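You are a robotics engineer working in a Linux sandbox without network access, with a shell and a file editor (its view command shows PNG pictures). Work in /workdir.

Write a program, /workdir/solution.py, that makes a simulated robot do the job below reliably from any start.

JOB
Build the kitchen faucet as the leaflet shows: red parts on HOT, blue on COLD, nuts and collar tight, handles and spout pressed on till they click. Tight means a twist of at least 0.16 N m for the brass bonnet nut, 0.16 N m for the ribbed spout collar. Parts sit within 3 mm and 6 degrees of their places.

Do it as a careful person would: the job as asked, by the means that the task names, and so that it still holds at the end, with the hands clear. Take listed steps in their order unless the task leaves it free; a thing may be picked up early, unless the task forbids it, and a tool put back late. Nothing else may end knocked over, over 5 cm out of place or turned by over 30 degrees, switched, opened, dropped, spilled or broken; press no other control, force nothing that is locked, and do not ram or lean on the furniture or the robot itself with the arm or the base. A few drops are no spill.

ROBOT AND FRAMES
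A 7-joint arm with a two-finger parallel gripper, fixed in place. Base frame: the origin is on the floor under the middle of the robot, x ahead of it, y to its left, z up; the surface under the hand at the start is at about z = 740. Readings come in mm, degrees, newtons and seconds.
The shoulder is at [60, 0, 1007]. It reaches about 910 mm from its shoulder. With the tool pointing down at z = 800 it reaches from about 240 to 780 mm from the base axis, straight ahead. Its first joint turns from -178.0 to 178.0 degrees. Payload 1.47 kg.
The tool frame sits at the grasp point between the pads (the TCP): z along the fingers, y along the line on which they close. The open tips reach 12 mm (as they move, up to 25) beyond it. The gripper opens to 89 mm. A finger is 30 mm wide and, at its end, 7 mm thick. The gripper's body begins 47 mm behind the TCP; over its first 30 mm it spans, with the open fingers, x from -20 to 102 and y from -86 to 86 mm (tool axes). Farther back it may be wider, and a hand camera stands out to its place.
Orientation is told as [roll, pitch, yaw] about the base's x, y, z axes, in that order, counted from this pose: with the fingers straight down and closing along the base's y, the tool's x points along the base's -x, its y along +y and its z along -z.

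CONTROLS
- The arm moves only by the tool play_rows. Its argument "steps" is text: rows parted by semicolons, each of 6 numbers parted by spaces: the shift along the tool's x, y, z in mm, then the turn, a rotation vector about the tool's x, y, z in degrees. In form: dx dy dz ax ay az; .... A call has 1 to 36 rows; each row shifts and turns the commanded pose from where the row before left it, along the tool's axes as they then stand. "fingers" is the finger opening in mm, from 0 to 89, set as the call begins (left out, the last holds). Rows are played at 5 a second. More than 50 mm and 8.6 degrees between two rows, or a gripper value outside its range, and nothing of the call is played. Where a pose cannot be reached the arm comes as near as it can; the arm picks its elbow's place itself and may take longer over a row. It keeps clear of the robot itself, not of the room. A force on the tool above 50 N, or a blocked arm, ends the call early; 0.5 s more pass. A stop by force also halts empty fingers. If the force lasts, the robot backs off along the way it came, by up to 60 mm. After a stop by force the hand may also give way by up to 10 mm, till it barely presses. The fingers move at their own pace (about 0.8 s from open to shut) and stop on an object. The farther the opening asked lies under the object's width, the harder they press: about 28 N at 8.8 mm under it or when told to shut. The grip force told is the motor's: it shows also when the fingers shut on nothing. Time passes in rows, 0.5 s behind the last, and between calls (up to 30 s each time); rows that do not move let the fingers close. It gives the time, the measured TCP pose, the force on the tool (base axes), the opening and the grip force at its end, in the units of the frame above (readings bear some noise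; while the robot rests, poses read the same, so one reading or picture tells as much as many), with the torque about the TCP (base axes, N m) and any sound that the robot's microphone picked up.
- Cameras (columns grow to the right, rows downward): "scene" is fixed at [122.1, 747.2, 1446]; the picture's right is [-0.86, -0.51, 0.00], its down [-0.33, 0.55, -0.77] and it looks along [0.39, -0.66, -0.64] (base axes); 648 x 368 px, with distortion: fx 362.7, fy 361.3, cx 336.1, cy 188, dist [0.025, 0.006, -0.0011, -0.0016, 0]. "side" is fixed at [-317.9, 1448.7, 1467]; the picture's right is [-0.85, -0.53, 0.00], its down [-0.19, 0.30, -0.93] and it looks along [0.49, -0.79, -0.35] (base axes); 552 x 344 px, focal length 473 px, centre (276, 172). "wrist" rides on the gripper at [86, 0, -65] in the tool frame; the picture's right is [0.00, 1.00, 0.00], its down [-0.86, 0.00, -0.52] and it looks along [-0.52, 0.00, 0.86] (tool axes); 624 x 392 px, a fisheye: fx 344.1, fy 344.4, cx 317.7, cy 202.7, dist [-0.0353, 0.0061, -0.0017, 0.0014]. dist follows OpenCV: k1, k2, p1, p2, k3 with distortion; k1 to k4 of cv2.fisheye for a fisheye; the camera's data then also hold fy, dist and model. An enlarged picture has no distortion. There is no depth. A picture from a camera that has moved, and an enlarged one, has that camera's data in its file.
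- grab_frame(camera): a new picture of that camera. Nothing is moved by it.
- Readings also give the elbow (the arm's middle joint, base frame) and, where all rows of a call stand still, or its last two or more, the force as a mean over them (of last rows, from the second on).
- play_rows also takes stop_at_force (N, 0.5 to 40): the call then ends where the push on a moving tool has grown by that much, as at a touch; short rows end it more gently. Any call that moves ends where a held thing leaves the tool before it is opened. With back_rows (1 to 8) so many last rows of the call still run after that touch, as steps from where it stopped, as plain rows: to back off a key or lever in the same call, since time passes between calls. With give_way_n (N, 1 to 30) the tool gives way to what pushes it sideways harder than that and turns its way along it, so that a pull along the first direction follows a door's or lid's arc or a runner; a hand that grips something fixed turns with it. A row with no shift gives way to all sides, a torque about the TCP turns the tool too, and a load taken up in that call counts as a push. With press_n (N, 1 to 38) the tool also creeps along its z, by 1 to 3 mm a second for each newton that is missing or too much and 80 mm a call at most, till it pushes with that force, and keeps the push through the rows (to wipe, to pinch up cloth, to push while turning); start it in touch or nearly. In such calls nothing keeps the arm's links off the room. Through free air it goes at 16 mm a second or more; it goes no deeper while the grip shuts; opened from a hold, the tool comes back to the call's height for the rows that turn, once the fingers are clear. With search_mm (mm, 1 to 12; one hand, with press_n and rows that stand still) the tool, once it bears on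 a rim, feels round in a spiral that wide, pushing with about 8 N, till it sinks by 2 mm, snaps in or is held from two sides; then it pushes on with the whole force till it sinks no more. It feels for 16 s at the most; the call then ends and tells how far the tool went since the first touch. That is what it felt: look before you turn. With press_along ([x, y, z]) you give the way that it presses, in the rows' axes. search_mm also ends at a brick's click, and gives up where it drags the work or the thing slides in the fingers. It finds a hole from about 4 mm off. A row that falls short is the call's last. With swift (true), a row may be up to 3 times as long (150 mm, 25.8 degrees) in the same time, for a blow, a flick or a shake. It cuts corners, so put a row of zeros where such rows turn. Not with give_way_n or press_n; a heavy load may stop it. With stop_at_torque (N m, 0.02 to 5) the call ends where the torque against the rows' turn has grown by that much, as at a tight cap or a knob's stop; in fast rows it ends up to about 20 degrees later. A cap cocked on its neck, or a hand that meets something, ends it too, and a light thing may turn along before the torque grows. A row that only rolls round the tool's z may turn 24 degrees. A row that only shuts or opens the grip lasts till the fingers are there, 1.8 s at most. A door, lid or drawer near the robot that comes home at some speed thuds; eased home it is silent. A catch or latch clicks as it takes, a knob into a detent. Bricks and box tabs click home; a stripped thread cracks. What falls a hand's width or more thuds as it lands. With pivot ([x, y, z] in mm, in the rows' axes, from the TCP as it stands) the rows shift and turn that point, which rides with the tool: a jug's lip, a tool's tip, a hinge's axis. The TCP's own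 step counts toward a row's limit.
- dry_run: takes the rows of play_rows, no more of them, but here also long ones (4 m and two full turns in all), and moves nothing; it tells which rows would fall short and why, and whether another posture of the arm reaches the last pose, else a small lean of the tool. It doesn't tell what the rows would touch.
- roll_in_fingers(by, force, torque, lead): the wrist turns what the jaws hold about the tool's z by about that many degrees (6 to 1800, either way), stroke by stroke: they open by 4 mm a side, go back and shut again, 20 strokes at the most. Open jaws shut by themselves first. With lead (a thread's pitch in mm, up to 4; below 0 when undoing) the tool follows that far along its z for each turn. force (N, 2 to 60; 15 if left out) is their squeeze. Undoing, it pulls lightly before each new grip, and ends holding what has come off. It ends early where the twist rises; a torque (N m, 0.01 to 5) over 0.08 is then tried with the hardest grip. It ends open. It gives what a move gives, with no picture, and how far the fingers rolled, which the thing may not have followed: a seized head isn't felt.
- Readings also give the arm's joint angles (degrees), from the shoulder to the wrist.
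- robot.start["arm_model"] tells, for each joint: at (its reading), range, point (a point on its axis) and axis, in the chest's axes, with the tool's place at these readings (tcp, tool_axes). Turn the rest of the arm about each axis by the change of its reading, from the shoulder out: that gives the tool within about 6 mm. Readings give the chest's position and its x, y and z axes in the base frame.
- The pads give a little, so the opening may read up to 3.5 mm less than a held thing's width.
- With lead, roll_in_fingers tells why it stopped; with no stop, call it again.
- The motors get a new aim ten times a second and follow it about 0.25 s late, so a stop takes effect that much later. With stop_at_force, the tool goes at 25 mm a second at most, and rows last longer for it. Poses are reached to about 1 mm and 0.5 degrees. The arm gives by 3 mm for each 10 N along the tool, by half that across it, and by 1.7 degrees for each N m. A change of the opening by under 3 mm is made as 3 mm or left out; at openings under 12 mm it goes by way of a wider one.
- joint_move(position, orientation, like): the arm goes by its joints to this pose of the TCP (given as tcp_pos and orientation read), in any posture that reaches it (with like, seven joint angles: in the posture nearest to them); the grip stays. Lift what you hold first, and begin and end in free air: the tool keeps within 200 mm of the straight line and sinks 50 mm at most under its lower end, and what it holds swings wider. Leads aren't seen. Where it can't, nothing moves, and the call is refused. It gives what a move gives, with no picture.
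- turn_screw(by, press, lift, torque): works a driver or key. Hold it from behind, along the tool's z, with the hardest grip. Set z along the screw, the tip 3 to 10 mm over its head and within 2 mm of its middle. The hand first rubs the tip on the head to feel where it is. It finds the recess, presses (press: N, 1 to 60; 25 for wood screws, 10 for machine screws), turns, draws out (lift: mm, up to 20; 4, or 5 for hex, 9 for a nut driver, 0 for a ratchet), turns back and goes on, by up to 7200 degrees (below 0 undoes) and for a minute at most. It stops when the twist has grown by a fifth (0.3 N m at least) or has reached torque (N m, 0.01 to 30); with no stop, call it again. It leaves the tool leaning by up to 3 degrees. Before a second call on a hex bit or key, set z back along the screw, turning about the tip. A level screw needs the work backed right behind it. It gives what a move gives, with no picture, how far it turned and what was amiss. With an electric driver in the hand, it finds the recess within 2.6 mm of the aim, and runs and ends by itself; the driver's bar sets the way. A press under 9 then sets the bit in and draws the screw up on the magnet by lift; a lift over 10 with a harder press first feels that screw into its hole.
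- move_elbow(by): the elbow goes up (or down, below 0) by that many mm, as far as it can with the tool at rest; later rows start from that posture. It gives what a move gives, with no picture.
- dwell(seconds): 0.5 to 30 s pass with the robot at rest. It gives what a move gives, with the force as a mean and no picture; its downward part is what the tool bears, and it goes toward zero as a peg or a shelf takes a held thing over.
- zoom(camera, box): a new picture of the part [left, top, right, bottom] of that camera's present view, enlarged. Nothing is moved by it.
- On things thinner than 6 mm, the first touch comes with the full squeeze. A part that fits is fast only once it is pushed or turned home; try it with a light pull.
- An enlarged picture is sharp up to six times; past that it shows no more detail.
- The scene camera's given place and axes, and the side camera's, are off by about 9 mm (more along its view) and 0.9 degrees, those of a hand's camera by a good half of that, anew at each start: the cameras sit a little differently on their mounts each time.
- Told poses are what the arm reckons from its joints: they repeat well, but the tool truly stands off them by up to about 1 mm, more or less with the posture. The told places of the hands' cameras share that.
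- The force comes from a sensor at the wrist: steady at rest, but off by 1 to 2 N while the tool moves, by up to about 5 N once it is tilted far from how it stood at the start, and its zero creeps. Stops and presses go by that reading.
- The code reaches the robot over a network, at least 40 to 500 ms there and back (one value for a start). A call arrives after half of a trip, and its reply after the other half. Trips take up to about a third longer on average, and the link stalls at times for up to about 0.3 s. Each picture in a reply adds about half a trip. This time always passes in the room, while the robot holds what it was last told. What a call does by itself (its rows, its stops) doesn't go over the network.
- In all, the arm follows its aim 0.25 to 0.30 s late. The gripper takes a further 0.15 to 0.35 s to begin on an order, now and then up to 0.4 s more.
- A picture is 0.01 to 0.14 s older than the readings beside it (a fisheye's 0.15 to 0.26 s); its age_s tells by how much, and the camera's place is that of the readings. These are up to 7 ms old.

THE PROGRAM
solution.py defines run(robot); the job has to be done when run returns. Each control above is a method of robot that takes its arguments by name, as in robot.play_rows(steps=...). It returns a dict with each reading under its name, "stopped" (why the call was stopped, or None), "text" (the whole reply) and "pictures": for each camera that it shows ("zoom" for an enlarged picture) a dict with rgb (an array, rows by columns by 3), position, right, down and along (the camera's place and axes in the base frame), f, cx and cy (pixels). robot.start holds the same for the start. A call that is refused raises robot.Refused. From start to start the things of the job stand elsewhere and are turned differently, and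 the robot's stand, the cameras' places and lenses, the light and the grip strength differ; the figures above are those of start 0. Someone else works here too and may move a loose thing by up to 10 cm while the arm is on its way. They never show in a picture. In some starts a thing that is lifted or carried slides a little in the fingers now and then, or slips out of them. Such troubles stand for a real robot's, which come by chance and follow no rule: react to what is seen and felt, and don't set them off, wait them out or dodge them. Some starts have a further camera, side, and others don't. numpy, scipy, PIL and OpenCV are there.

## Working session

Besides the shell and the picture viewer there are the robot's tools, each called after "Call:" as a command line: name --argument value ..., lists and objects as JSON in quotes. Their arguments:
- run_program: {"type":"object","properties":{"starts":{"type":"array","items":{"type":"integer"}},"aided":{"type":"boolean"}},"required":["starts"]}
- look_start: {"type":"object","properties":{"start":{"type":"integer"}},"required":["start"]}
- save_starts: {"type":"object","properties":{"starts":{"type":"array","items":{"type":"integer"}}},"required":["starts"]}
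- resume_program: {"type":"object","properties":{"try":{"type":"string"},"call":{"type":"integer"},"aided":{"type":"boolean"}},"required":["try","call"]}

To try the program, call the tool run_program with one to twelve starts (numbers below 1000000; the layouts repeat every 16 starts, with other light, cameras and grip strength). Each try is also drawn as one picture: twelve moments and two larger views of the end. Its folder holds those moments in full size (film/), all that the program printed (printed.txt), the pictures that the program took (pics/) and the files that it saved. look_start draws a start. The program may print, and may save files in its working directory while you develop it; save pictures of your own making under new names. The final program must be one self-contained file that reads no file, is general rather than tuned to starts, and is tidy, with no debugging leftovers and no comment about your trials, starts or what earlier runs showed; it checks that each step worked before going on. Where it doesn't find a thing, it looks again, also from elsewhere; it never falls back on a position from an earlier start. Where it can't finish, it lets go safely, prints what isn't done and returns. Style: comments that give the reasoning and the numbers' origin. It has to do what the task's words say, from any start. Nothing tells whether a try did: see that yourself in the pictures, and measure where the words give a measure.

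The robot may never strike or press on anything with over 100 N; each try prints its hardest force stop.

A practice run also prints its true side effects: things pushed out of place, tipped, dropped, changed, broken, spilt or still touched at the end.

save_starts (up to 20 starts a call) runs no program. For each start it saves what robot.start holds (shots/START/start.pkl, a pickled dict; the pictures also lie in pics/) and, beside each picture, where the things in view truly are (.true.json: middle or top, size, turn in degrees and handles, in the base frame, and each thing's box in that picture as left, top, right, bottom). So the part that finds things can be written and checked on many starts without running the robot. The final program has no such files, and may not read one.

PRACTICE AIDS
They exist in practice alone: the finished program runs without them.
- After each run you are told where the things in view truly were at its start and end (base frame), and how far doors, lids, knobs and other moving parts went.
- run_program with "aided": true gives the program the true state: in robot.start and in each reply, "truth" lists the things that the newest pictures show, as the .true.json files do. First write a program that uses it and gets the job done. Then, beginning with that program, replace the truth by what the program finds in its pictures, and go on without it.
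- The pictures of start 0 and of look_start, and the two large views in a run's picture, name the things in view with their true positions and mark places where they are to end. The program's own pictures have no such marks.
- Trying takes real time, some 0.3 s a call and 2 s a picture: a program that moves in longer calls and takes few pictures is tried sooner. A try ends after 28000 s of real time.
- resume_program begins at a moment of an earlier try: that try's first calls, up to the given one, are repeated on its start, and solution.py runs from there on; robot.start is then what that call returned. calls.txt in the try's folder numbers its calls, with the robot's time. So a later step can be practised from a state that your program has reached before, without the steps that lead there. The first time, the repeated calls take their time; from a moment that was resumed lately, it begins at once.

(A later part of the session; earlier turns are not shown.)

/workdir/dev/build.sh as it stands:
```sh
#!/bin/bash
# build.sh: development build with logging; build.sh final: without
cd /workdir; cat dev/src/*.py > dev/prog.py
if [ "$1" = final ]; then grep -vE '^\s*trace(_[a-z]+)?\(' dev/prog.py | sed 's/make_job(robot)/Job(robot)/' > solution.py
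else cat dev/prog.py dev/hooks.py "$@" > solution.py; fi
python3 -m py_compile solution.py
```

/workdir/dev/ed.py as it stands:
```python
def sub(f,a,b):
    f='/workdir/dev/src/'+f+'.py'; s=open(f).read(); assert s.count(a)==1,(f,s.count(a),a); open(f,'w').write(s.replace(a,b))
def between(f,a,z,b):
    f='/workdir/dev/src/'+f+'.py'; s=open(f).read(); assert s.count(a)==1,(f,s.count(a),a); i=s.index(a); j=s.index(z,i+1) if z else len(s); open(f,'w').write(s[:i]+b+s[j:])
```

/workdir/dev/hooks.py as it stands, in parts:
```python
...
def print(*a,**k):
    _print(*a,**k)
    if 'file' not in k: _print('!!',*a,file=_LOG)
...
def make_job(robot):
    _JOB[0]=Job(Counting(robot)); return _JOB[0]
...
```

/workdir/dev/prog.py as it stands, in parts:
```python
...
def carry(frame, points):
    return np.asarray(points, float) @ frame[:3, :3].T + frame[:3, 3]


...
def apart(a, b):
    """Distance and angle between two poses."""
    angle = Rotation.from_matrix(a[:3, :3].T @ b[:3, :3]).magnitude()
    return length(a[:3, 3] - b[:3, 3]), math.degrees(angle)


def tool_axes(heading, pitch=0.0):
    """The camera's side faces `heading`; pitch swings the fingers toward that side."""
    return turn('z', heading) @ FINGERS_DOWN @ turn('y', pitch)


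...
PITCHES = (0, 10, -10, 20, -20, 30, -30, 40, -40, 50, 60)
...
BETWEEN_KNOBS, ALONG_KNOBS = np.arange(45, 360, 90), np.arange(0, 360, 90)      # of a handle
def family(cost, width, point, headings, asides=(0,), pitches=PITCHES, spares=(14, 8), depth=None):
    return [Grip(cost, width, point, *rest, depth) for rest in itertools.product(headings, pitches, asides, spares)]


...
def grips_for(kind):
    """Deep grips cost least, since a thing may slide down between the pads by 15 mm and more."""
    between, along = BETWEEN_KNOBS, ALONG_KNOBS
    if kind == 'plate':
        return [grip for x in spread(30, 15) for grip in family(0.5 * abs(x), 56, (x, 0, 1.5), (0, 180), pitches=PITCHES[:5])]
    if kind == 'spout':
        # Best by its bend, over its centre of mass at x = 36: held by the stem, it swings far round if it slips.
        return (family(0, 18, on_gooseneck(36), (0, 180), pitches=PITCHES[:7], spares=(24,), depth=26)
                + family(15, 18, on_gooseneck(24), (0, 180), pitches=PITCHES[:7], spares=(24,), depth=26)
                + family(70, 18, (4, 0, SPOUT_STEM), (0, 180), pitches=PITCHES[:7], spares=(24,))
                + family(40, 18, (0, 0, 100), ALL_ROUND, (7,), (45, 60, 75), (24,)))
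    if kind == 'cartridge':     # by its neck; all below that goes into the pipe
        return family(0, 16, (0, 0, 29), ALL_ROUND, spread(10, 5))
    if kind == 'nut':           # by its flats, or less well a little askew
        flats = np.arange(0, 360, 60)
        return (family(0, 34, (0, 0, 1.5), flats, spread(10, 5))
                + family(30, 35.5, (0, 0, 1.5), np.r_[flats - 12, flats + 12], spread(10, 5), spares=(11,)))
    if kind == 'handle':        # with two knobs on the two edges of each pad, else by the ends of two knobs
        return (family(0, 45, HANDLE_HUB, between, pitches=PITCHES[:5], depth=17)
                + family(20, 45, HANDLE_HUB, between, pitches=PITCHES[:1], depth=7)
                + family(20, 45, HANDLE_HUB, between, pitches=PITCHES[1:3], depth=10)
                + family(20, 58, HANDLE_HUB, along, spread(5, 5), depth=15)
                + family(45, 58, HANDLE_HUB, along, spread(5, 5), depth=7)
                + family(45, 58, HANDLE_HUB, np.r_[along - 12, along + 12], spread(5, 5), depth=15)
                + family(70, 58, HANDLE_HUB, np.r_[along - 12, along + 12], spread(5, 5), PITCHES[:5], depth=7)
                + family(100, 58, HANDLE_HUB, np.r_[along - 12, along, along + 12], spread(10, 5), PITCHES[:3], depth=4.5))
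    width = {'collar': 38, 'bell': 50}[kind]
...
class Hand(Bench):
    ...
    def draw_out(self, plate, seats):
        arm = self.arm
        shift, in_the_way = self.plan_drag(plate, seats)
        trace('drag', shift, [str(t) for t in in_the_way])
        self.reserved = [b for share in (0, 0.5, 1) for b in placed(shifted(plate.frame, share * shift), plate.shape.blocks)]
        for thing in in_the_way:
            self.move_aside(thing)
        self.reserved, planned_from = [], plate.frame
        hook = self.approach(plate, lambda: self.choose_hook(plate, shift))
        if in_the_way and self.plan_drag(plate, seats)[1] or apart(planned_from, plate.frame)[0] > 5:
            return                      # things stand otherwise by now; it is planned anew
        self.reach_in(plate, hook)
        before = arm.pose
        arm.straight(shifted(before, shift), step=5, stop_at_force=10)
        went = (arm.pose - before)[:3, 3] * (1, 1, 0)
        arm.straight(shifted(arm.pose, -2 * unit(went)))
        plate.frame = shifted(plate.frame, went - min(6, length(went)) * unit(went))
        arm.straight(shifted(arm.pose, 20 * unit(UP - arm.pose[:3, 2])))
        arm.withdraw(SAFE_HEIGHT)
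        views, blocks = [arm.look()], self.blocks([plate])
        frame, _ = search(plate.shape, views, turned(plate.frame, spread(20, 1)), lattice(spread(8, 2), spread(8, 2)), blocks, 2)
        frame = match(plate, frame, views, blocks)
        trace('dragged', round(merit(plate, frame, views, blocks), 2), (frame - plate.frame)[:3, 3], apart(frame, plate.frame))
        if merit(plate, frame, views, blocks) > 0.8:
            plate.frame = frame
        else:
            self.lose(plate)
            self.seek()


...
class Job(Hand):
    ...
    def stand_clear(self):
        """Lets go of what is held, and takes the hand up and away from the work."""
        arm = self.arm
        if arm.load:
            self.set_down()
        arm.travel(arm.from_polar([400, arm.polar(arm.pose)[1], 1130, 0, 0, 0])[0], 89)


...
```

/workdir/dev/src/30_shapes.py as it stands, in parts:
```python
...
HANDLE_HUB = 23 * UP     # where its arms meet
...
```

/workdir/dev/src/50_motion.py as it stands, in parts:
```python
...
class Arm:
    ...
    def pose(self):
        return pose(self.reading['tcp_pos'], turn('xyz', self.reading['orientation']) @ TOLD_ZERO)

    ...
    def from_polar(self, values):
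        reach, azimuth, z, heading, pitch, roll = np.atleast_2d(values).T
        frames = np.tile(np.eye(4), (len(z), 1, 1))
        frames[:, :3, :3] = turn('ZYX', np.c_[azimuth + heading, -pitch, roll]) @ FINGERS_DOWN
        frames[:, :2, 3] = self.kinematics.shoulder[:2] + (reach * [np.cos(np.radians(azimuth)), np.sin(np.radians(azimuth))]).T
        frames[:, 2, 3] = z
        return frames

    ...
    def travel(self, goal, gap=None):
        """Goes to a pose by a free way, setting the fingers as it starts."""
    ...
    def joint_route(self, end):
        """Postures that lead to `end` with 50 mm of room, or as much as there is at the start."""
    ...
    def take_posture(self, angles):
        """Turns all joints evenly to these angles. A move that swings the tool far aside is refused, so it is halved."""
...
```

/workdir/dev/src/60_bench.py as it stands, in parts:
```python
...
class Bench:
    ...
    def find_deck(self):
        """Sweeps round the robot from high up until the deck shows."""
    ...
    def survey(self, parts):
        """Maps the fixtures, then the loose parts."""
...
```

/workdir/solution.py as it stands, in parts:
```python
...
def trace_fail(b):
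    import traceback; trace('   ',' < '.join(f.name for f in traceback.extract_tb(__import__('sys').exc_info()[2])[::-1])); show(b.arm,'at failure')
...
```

```bash
cd /workdir && cat dev/ed.py && sed -n 1,200p dev/src/20_solids.py
```

```text
def sub(f,a,b):
    f='/workdir/dev/src/'+f+'.py'; s=open(f).read(); assert s.count(a)==1,(f,s.count(a),a); open(f,'w').write(s.replace(a,b))
def between(f,a,z,b):
    f='/workdir/dev/src/'+f+'.py'; s=open(f).read(); assert s.count(a)==1,(f,s.count(a),a); i=s.index(a); j=s.index(z,i+1) if z else len(s); open(f,'w').write(s[:i]+b+s[j:])

# ---------------------------------------------------------------- solids

def block(middle, half, corner=0.0, axes=None):
    """A box whose upright edges are rounded: box, cylinder or slot-shaped plate."""
    return pose(middle, axes), np.array(half, float), corner


def drum(radius, bottom, top, x=0.0, y=0.0):
    return block((x, y, (bottom + top) / 2), (radius, radius, (top - bottom) / 2), radius)


def rod(start, end, radius):
    start, end = np.array(start, float), np.array(end, float)
    axes = Rotation.align_vectors([unit(end - start)], [UP])[0].as_matrix()
    return block((start + end) / 2, (radius, radius, length(end - start) / 2), radius, axes)


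def placed(frame, blocks):
    return [(frame @ own, half, corner) for own, half, corner in blocks]


def skin(blocks, spacing=9.0):
    """Points that cover the sides of some blocks."""
    points = []
    for frame, half, corner in blocks:
        flat = half[:2] - corner
        rim = [np.sign(d) * flat + corner * d for d in
               (turn('z', angle + 11.25)[:2, 0] for angle in np.arange(16) * 22.5)]
        rim = np.vstack([np.linspace(a, b, int(length(b - a) / spacing) + 1, endpoint=False)
                         for a, b in zip(rim, rim[1:] + rim[:1])])
        if half[:2].max() < spacing + 4:
            rim = rim[::2]
        for z in np.linspace(-half[2], half[2], int(half[2] / spacing) + 2):
            points.append(carry(frame, np.c_[rim, np.full(len(rim), z)]))
    return np.vstack(points)


class Solids:
    """Signed distances to a set of blocks."""

    def __init__(self, blocks):
        frames = np.array([inverse(b[0]) for b in blocks], np.float32)
        self.axes, self.offset = frames[:, :3, :3], frames[:, :3, 3:]
        self.corner = np.array([b[2] for b in blocks], np.float32)[:, None]
        self.half = np.array([b[1] for b in blocks], np.float32)[:, :, None]

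    def each(self, points, chosen=slice(None)):
        local = np.abs(self.axes[chosen] @ points.T.astype(np.float32) + self.offset[chosen])
        x, y, z = (local - self.half[chosen]).transpose(1, 0, 2)
        corner = self.corner[chosen]
        x, y = x + corner, y + corner
        side = np.hypot(np.maximum(x, 0), np.maximum(y, 0)) + np.minimum(np.maximum(x, y), 0) - corner
        return np.hypot(np.maximum(side, 0), np.maximum(z, 0)) + np.minimum(np.maximum(side, z), 0)

    def distance(self, points):
        # Blocks that cannot be the nearest for any point, or only from afar, are left out.
        middle = points.mean(0)
        from_middle = self.each(middle[None])[:, 0]
        chosen = from_middle <= max(from_middle.min(), length(points - middle).max() + 100)
        return self.each(points, chosen).min(0)

    def hide(self, points, eye):
        """Which points cannot be seen from the eye, by marching along their rays."""
        way, far = unit(eye - points), length(eye - points)
        gone, hidden = np.full(len(points), 1.0), np.zeros(len(points), bool)
        for _ in range(30):
            live = np.flatnonzero(~hidden & (gone < far))
            if not len(live):
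                break
            gap = self.distance(points[live] + gone[live, None] * way[live])
            hidden[live] = gap < -0.4
            gone[live] += np.maximum(gap, 1.5 + 0.05 * gone[live])
        return hidden


# ---------------------------------------------------------------- the hand

CAMERA_PLACE = np.array([86.0, 0.0, -65.0])       # in the tool frame, from the task
CAMERA_PITCH = 31.2                               # its view leans so far toward the fingers
WRIST_LENGTH = 247.0                              # from the TCP back to the wrist, by the arm's model
WRIST_BEND = 18.0                                 # a straighter or far twisted wrist may flip over, and then reaches less
MAST = drum(28, NOMINAL_BENCH, 1600, -100, 170)   # on the robot's own stand, as measured in pictures
STRETCHED = 33.0                                  # elbow angle 10 degrees short of the longest reach


def tip_reach(gap):
    """How far the tips pass the TCP. They swing on 55 mm links: 12 mm open, 25 mm shut."""
    return math.sqrt(55 ** 2 - (gap / 2 - 8.5) ** 2) - 30


def knuckle(gap):
    """y and z of the linkage's outer bend, measured in pictures at three openings."""
    return np.interp(gap, (0, 30, 62, 89), (48, 61, 73, 82)), np.interp(gap, (0, 30, 62, 89), (-37, -45, -56, -69))


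def finger_blocks(gap):
    """What the fingers hide from the camera, in the tool frame, with a little to spare."""
    tip, (bend_y, bend_z) = tip_reach(gap), knuckle(gap)
    blocks = []
    for side in (1, -1):
        blocks += [block((0, side * (gap / 2 + 4.5), tip - 20), (15.5, 4, 20.5)),
                   block((0, side * (gap / 2 + 11), tip - 31), (13, 5, 23)),
                   rod((0, side * (gap / 2 + 13), tip - 45), (0, side * bend_y, bend_z), 12)]
    return blocks


def hand_balls(gap):
    """The hand as balls (x, y, z, radius) in the tool frame, measured in pictures of it.

    The pads are exact. The other balls are about 3 mm too large, as room for error.
    """
    tip, (bend_y, bend_z) = tip_reach(gap), knuckle(gap)
    balls = []
    for side in (1, -1):
        for x, back in itertools.product((-15, -7.5, 0, 7.5, 15), (0, 10, 20, 30, 40)):
            if back == 0 or abs(x) == 15:
                balls += [(x, side * (gap / 2 + y), tip - back, 0) for y in (0, 7)]
        for x, back in itertools.product((-5, 5), (13, 22, 31)):
            balls.append((x, side * (gap / 2 + 9), tip - back, 5))
        balls += [(x, side * (gap / 2 + 11), tip - 45, 8) for x in (-8, 8)]
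        joints = [(gap / 2 + 11, tip - 45), (bend_y, bend_z), (45, -84)]
        for a, b in zip(joints, joints[1:]):
            balls += [(0, side * y, z, 9) for y, z in np.linspace(a, b, 5)[1:]]
        balls.append((0, side * 45, -164, 14))                          # cable plug
    for z in (-58, -76, -95, -115, -135):                               # tapering body
        half = np.interp(z, (-150, -47), (37.5, 21)) - 9
        balls += [(x, y, z, 12) for x in (-half, half) for y in np.linspace(-41, 41, 6)]
        balls += [(0, y, z, 12) for y in (-41, 41)]
    balls += [(-44, y, z, 16) for y in (-8, 8) for z in (-92, -110)]    # box on the far side
    balls += [(x, 0, z, 11) for x, z in np.linspace((42, -118), (74, -94), 4)]
    balls += [(89, 0, -76, 26)]                                         # camera
    balls += [(0, 0, z, 43) for z in (-150, -175, -200, -225, -250)]    # flange and last link
    return np.array(balls, float)


def lowest_point(tool, gap):
    balls = hand_balls(gap)
    return (carry(tool, balls[:, :3])[:, 2] - balls[:, 3]).min()


class Kinematics:
    """The arm's posture for a tool pose, with the elbow straight above the reach."""

    def __init__(self, start):
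        model = start['arm_model']
        chest = pose(start['chest position'], np.array(start['chest axes']).T)
        self.points = carry(chest, model['point'])
        self.axes = unit(np.array(model['axis']) @ chest[:3, :3].T)
        self.tool = chest @ pose(model['tcp'], np.array(model['tool_axes']).T)
        self.at = np.radians(model['at'])
        self.limits = np.array(model['range'])
        self.shoulder = self.points[1]

    def forward(self, angles):
        count = len(angles)
        rotation, shift = np.tile(np.eye(3), (count, 1, 1)), np.zeros((count, 3))
        points, axes = [], []
        for joint in range(7):
            points.append(rotation @ self.points[joint] + shift)
            axes.append(rotation @ self.axes[joint])
            change = (angles[:, joint] - self.at[joint])[:, None] * self.axes[joint]
            rotation = rotation @ Rotation.from_rotvec(change).as_matrix()
            shift = points[-1] - rotation @ self.points[joint]
        return (rotation @ self.tool[:3, :3], rotation @ self.tool[:3, 3] + shift,
                np.stack(points, 1), np.stack(axes, 1))

    def solve(self, poses):
        """Joint angles, whether they reach each pose, and the places of the joints."""
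        poses = np.asarray(poses)
        out = poses[:, :3, 3] - WRIST_LENGTH * poses[:, :3, 2] - self.shoulder
        azimuth = np.arctan2(out[:, 1], out[:, 0])
        facing = np.arctan2(poses[:, 0, 1], -poses[:, 1, 1])
        angles = np.tile(np.radians([0.0, 15, 0, 100, 0, 55, 0]), (len(poses), 1))
        angles[:, 0] = azimuth
        angles[:, 6] = wrap(azimuth - facing, 2 * np.pi)
        lever = 200.0                                                     # weighs radians against mm
        for _ in range(22):
            rotation, place, points, axes = self.forward(angles)
            twist = Rotation.from_matrix(poses[:, :3, :3] @ rotation.transpose(0, 2, 1)).as_rotvec()
            error = np.c_[poses[:, :3, 3] - place, lever * twist]
            if np.abs(error).max() < 0.2:
                break
            slope = np.concatenate([np.cross(axes, place[:, None] - points), lever * axes], 2)
            slope[:, 2] = 0
            step = np.linalg.solve(slope @ slope.transpose(0, 2, 1) + 60 * np.eye(7), slope @ error[..., None])[..., 0]
            angles += step / np.maximum(1, np.abs(step).max(1, keepdims=True) / 0.4)
            angles[:, 3] = np.maximum(angles[:, 3], math.radians(STRETCHED))
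        angles = np.degrees(angles)
        within = (angles > self.limits[:, 0] + 8) & (angles < self.limits[:, 1] - 8)
        within[:, 5] &= (angles[:, 5] > WRIST_BEND) & (np.abs(angles[:, 4]) < 112)
        # With the wrist near the base axis, small steps would swing the whole arm round.
        return angles, (length(error) < 1) & within.all(1) & (length(out[:, :2]) > 160), points
```

```bash
cd /workdir
cat > dev/t9.py <<'E'
def run(robot):
    job=make_job(robot); arm=job.arm
    job.find_deck(); job.survey([p for p,_ in job.steps])
    print('surveyed',arm.reading['clock'])
    stuck=[[176,-14,-130,89,-174,-64,137],[176,-6,-89,105,173,-51,-175],[24,41,3,36,-173,-95,136],[-150,-10,120,95,170,-60,-20]]
    for k,q in enumerate(stuck):
        q=np.clip(np.array(q,float),*(arm.kinematics.limits+(3,-3)).T)
        try:
            arm.travel(arm.from_polar([420,10,1150,0,0,0])[0],89)
            for a in arm.joint_route(q): arm.take_posture(a)
        except Trouble as e:
            print('set-up',k,e)
        print('at',k,np.round(arm.reading['joint angles']),arm.reading['tcp_pos'],arm.reading['clock'])
        goal=pose(carry(job.deck.frame,(-140,200*(-1)**k,60)),tool_axes(40*k-60))
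        try:
            arm.travel(goal,60); print('  arrived',np.round(arm.reading['joint angles']),np.round(apart(arm.pose,goal),1),arm.reading['clock'])
        except Trouble as e:
            print('  FAILED',e,np.round(arm.reading['joint angles']))
    job.stand_clear()
E
python3 - <<'E'
import sys; sys.path.insert(0,'dev')
from ed import *
sub('80_hand',"self.reserved, planned_from = [], plate.frame","self.reserved, planned_from = [], plate.frame")
sub('70_grips',"    between, along = BETWEEN_KNOBS, ALONG_KNOBS\n","")
sub('70_grips',"""        return (family(0, 45, HANDLE_HUB, between, pitches=PITCHES[:5], depth=17)""","""        between, along = BETWEEN_KNOBS, ALONG_KNOBS
        return (family(0, 45, HANDLE_HUB, between, pitches=PITCHES[:5], depth=17)""")
E
dev/build.sh dev/t9.py && echo ok
```

```text
ok
```

Call:
run_program --starts '[1,6,13]' --aided true

```text
start 1: the program ran to its end; ended at 225 s after 96 calls; force stops 0; side effects: none; picture: runs/040_start1/film.png
truly, at the start (base frame, mm): chrome deck plate middle [307.0, 155.0, 746.0], turned -95.0 degrees; red valve cartridge middle [563.0, 53.0, 771.0], turned -147.0 degrees; chrome bell cover middle [347.0, 407.0, 758.0], turned -123.0 degrees; blue valve cartridge middle [353.0, -57.0, 771.0], turned -41.0 degrees; chrome bell cover middle [579.0, 471.0, 758.0], turned -77.0 degrees; brass bonnet nut middle [273.0, 456.0, 747.0], turned 19.0 degrees; brass bonnet nut middle [584.0, 334.0, 747.0], turned 41.0 degrees; red cross handle middle [357.0, -187.0, 756.0], turned -145.0 degrees; blue cross handle middle [452.0, -189.0, 756.0], turned 180.0 degrees; ribbed spout collar middle [511.0, 405.0, 755.0], turned -100.0 degrees; gooseneck spout middle [510.0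, -172.0, 847.0], turned 0.0 degrees; steel panel cover middle [385.0, 617.0, 764.0], turned -90.0 degrees; green ground bar middle [520.0, 590.0, 755.0], turned -90.0 degrees
truly, at the end (base frame, mm): chrome deck plate middle [307.0, 155.0, 746.0], turned -95.0 degrees; red valve cartridge middle [563.0, 53.0, 771.0], turned -147.0 degrees; chrome bell cover middle [347.0, 407.0, 758.0], turned -123.0 degrees; blue valve cartridge middle [353.0, -57.0, 771.0], turned -41.0 degrees; chrome bell cover middle [579.0, 471.0, 758.0], turned -77.0 degrees; brass bonnet nut middle [273.0, 456.0, 747.0], turned 19.0 degrees; brass bonnet nut middle [584.0, 334.0, 747.0], turned 41.0 degrees; red cross handle middle [357.0, -187.0, 756.0], turned -145.0 degrees; blue cross handle middle [452.0, -189.0, 756.0], turned 180.0 degrees; ribbed spout collar middle [511.0, 405.0, 755.0], turned -100.0 degrees; gooseneck spout middle [510.0, -172.0, 847.0], turned 0.0 degrees
surveyed 88.5
at 0 [ 169.  -15. -126.   89. -174.  -64.  139.] [383.7, 316.3, 1066.8] 127.8
  arrived [ 52.  -3.  -4. 136.  -0.  47. 108.] [0.9 0.2] 140.7
at 1 [ 175.  -18.  -81.  107.  153.  -54. -155.] [149.2, 426.9, 1029.4] 149.2
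  arrived [-17. -29.  -0. 159.  -0.  50.   3.] [1.3 0.1] 168.8
at 2 [  28.   40.  -10.   37. -163.  -92.  132.] [512.5, 257.8, 1093.1] 177.2
  arrived [ 52.  -3.  -4. 135.  -0.  48.  28.] [1.2 0.1] 191.6
at 3 [-147.  -12.  115.   95.  172.  -60.  -22.] [426.8, -249.7, 1062.7] 201.2
  arrived [-16. -28.  -1. 159.  -1.  49. -77.] [1.5 0.2] 221.9

start 6: the program ran to its end; ended at 246 s after 94 calls; force stops 0; side effects: none; picture: runs/040_start6/film.png
truly, at the start (base frame, mm): chrome deck plate middle [293.0, 424.0, 746.0], turned -18.0 degrees; red valve cartridge middle [410.0, 243.0, 771.0], turned 175.0 degrees; chrome bell cover middle [37.0, 588.0, 758.0], turned -64.0 degrees; chrome bell cover middle [194.0, 637.0, 758.0], turned -102.0 degrees; brass bonnet nut middle [135.0, 561.0, 747.0], turned 178.0 degrees; brass bonnet nut middle [184.0, 796.0, 747.0], turned -156.0 degrees; red cross handle middle [564.0, 239.0, 756.0], turned 175.0 degrees; blue cross handle middle [650.0, 414.0, 756.0], turned 108.0 degrees; ribbed spout collar middle [357.0, 650.0, 755.0], turned -82.0 degrees; gooseneck spout middle [624.0, 310.0, 847.0], turned 45.0 degrees; faucet leaflet middle [551.0, 716.0, 873.0], turned -49.0 degrees
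truly, at the end (base frame, mm): chrome deck plate middle [293.0, 424.0, 746.0], turned -18.0 degrees; red valve cartridge middle [410.0, 243.0, 771.0], turned 175.0 degrees; chrome bell cover middle [37.0, 588.0, 758.0], turned -64.0 degrees; blue valve cartridge middle [536.0, 472.0, 771.0], turned 70.0 degrees; chrome bell cover middle [194.0, 637.0, 758.0], turned -102.0 degrees; brass bonnet nut middle [135.0, 561.0, 747.0], turned 178.0 degrees; brass bonnet nut middle [184.0, 796.0, 747.0], turned -156.0 degrees; red cross handle middle [564.0, 239.0, 756.0], turned 175.0 degrees; blue cross handle middle [650.0, 414.0, 756.0], turned 108.0 degrees; ribbed spout collar middle [357.0, 650.0, 755.0], turned -82.0 degrees; gooseneck spout middle [624.0, 310.0, 847.0], turned 45.0 degrees
surveyed 111.8
at 0 [ 169.  -15. -126.   89. -174.  -64.  138.] [384.3, 316.3, 1066.0] 156.6
  arrived [ 79.  18.  -0. 108.  -0.  53. 139.] [1.3 0.3] 170.1
at 1 [ 176.  -17.  -82.  106.  154.  -54. -156.] [148.7, 427.8, 1029.1] 180.5
  arrived [ 25.   4.   8. 127.  -1.  49.  53.] [0.8 0.1] 193.1
at 2 [  28.   41.  -11.   37. -162.  -92.  132.] [512.9, 257.7, 1093.3] 203.2
  arrived [ 75.  18.   5. 108.  -2.  54.  60.] [1.2 0.3] 220.3
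at 3 [-146.  -11.  114.   95.  172.  -60.  -22.] [426.8, -249.0, 1063.3] 231.2
  arrived [ 31.   4.   2. 127.  -0.  49. -27.] [0.8 0.4] 243.5

start 13: the program ran to its end; ended at 201 s after 91 calls; force stops 0; side effects: none; picture: runs/040_start13/film.png
truly, at the start (base frame, mm): chrome deck plate middle [509.0, 40.0, 746.0], turned -117.0 degrees; red valve cartridge middle [426.0, -117.0, 771.0], turned 117.0 degrees; chrome bell cover middle [702.0, 442.0, 758.0], turned 143.0 degrees; blue valve cartridge middle [722.0, -166.0, 771.0], turned 69.0 degrees; chrome bell cover middle [470.0, 265.0, 758.0], turned -42.0 degrees; brass bonnet nut middle [554.0, 388.0, 747.0], turned -31.0 degrees; brass bonnet nut middle [544.0, 212.0, 747.0], turned 85.0 degrees; red cross handle middle [486.0, -235.0, 756.0], turned -90.0 degrees; blue cross handle middle [591.0, -227.0, 756.0], turned 28.0 degrees; ribbed spout collar middle [620.0, 306.0, 755.0], turned 57.0 degrees; gooseneck spout middle [660.0, -222.0, 847.0], turned 0.0 degrees
truly, at the end (base frame, mm): chrome deck plate middle [509.0, 40.0, 746.0], turned -117.0 degrees; red valve cartridge middle [426.0, -117.0, 771.0], turned 117.0 degrees; chrome bell cover middle [702.0, 442.0, 758.0], turned 143.0 degrees; blue valve cartridge middle [722.0, -166.0, 771.0], turned 69.0 degrees; chrome bell cover middle [470.0, 265.0, 758.0], turned -42.0 degrees; brass bonnet nut middle [554.0, 388.0, 747.0], turned -31.0 degrees; brass bonnet nut middle [544.0, 212.0, 747.0], turned 85.0 degrees; red cross handle middle [486.0, -235.0, 756.0], turned -90.0 degrees; blue cross handle middle [591.0, -227.0, 756.0], turned 28.0 degrees; ribbed spout collar middle [620.0, 306.0,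 755.0], turned 57.0 degrees; gooseneck spout middle [660.0, -222.0, 847.0], turned 0.0 degrees
surveyed 78.5
at 0 [ 169.  -15. -126.   89. -174.  -64.  139.] [385.1, 316.6, 1066.7] 116.9
  arrived [ 30.  12.   1. 117.  -0.  51.  91.] [1.3 0.3] 129.9
at 1 [ 176.  -18.  -82.  106.  153.  -54. -155.] [148.6, 427.3, 1029.5] 138.7
  arrived [-16.   3.  -2. 128.   0.  48.   2.] [1.2 0.3] 158.2
at 2 [  26.   41.   -3.   37. -168.  -92.  134.] [512.9, 257.9, 1092.9] 166.6
  arrived [ 31.  12.   0. 117.  -0.  51.  11.] [1.1 0.2] 179.4
at 3 [-148.  -11.  116.   95.  172.  -60.  -22.] [427.3, -249.0, 1062.7] 188.0
  arrived [-20.   3.   2. 128.   0.  49. -78.] [1.3 0.3] 198.6
```

```bash
cd /workdir
python3 - <<'E'
import sys; sys.path.insert(0,'dev')
from ed import *
between('90_job',"def run(robot):",None,'''def run(robot):
    job = make_job(robot)
    for stage in (job.build, job.stand_clear):
        try:
            stage()
        except Exception as error:      # whatever ends the work, the hand is to let go safely
            trace_fail(job)
            print(f'could not {stage.__name__.replace("_", " ")}: {error}')
    left = [str(part) for part, _ in job.steps if part not in job.done]
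    print('not done: ' + ', '.join(left) if left else 'the faucet is built')
''')
E
dev/build.sh && tail -5 dev/prog.py && grep -c "def run" solution.py
```

```text
        except Exception as error:      # whatever ends the work, the hand is to let go safely
            trace_fail(job)
            print(f'could not {stage.__name__.replace("_", " ")}: {error}')
    left = [str(part) for part, _ in job.steps if part not in job.done]
    print('not done: ' + ', '.join(left) if left else 'the faucet is built')
1
```

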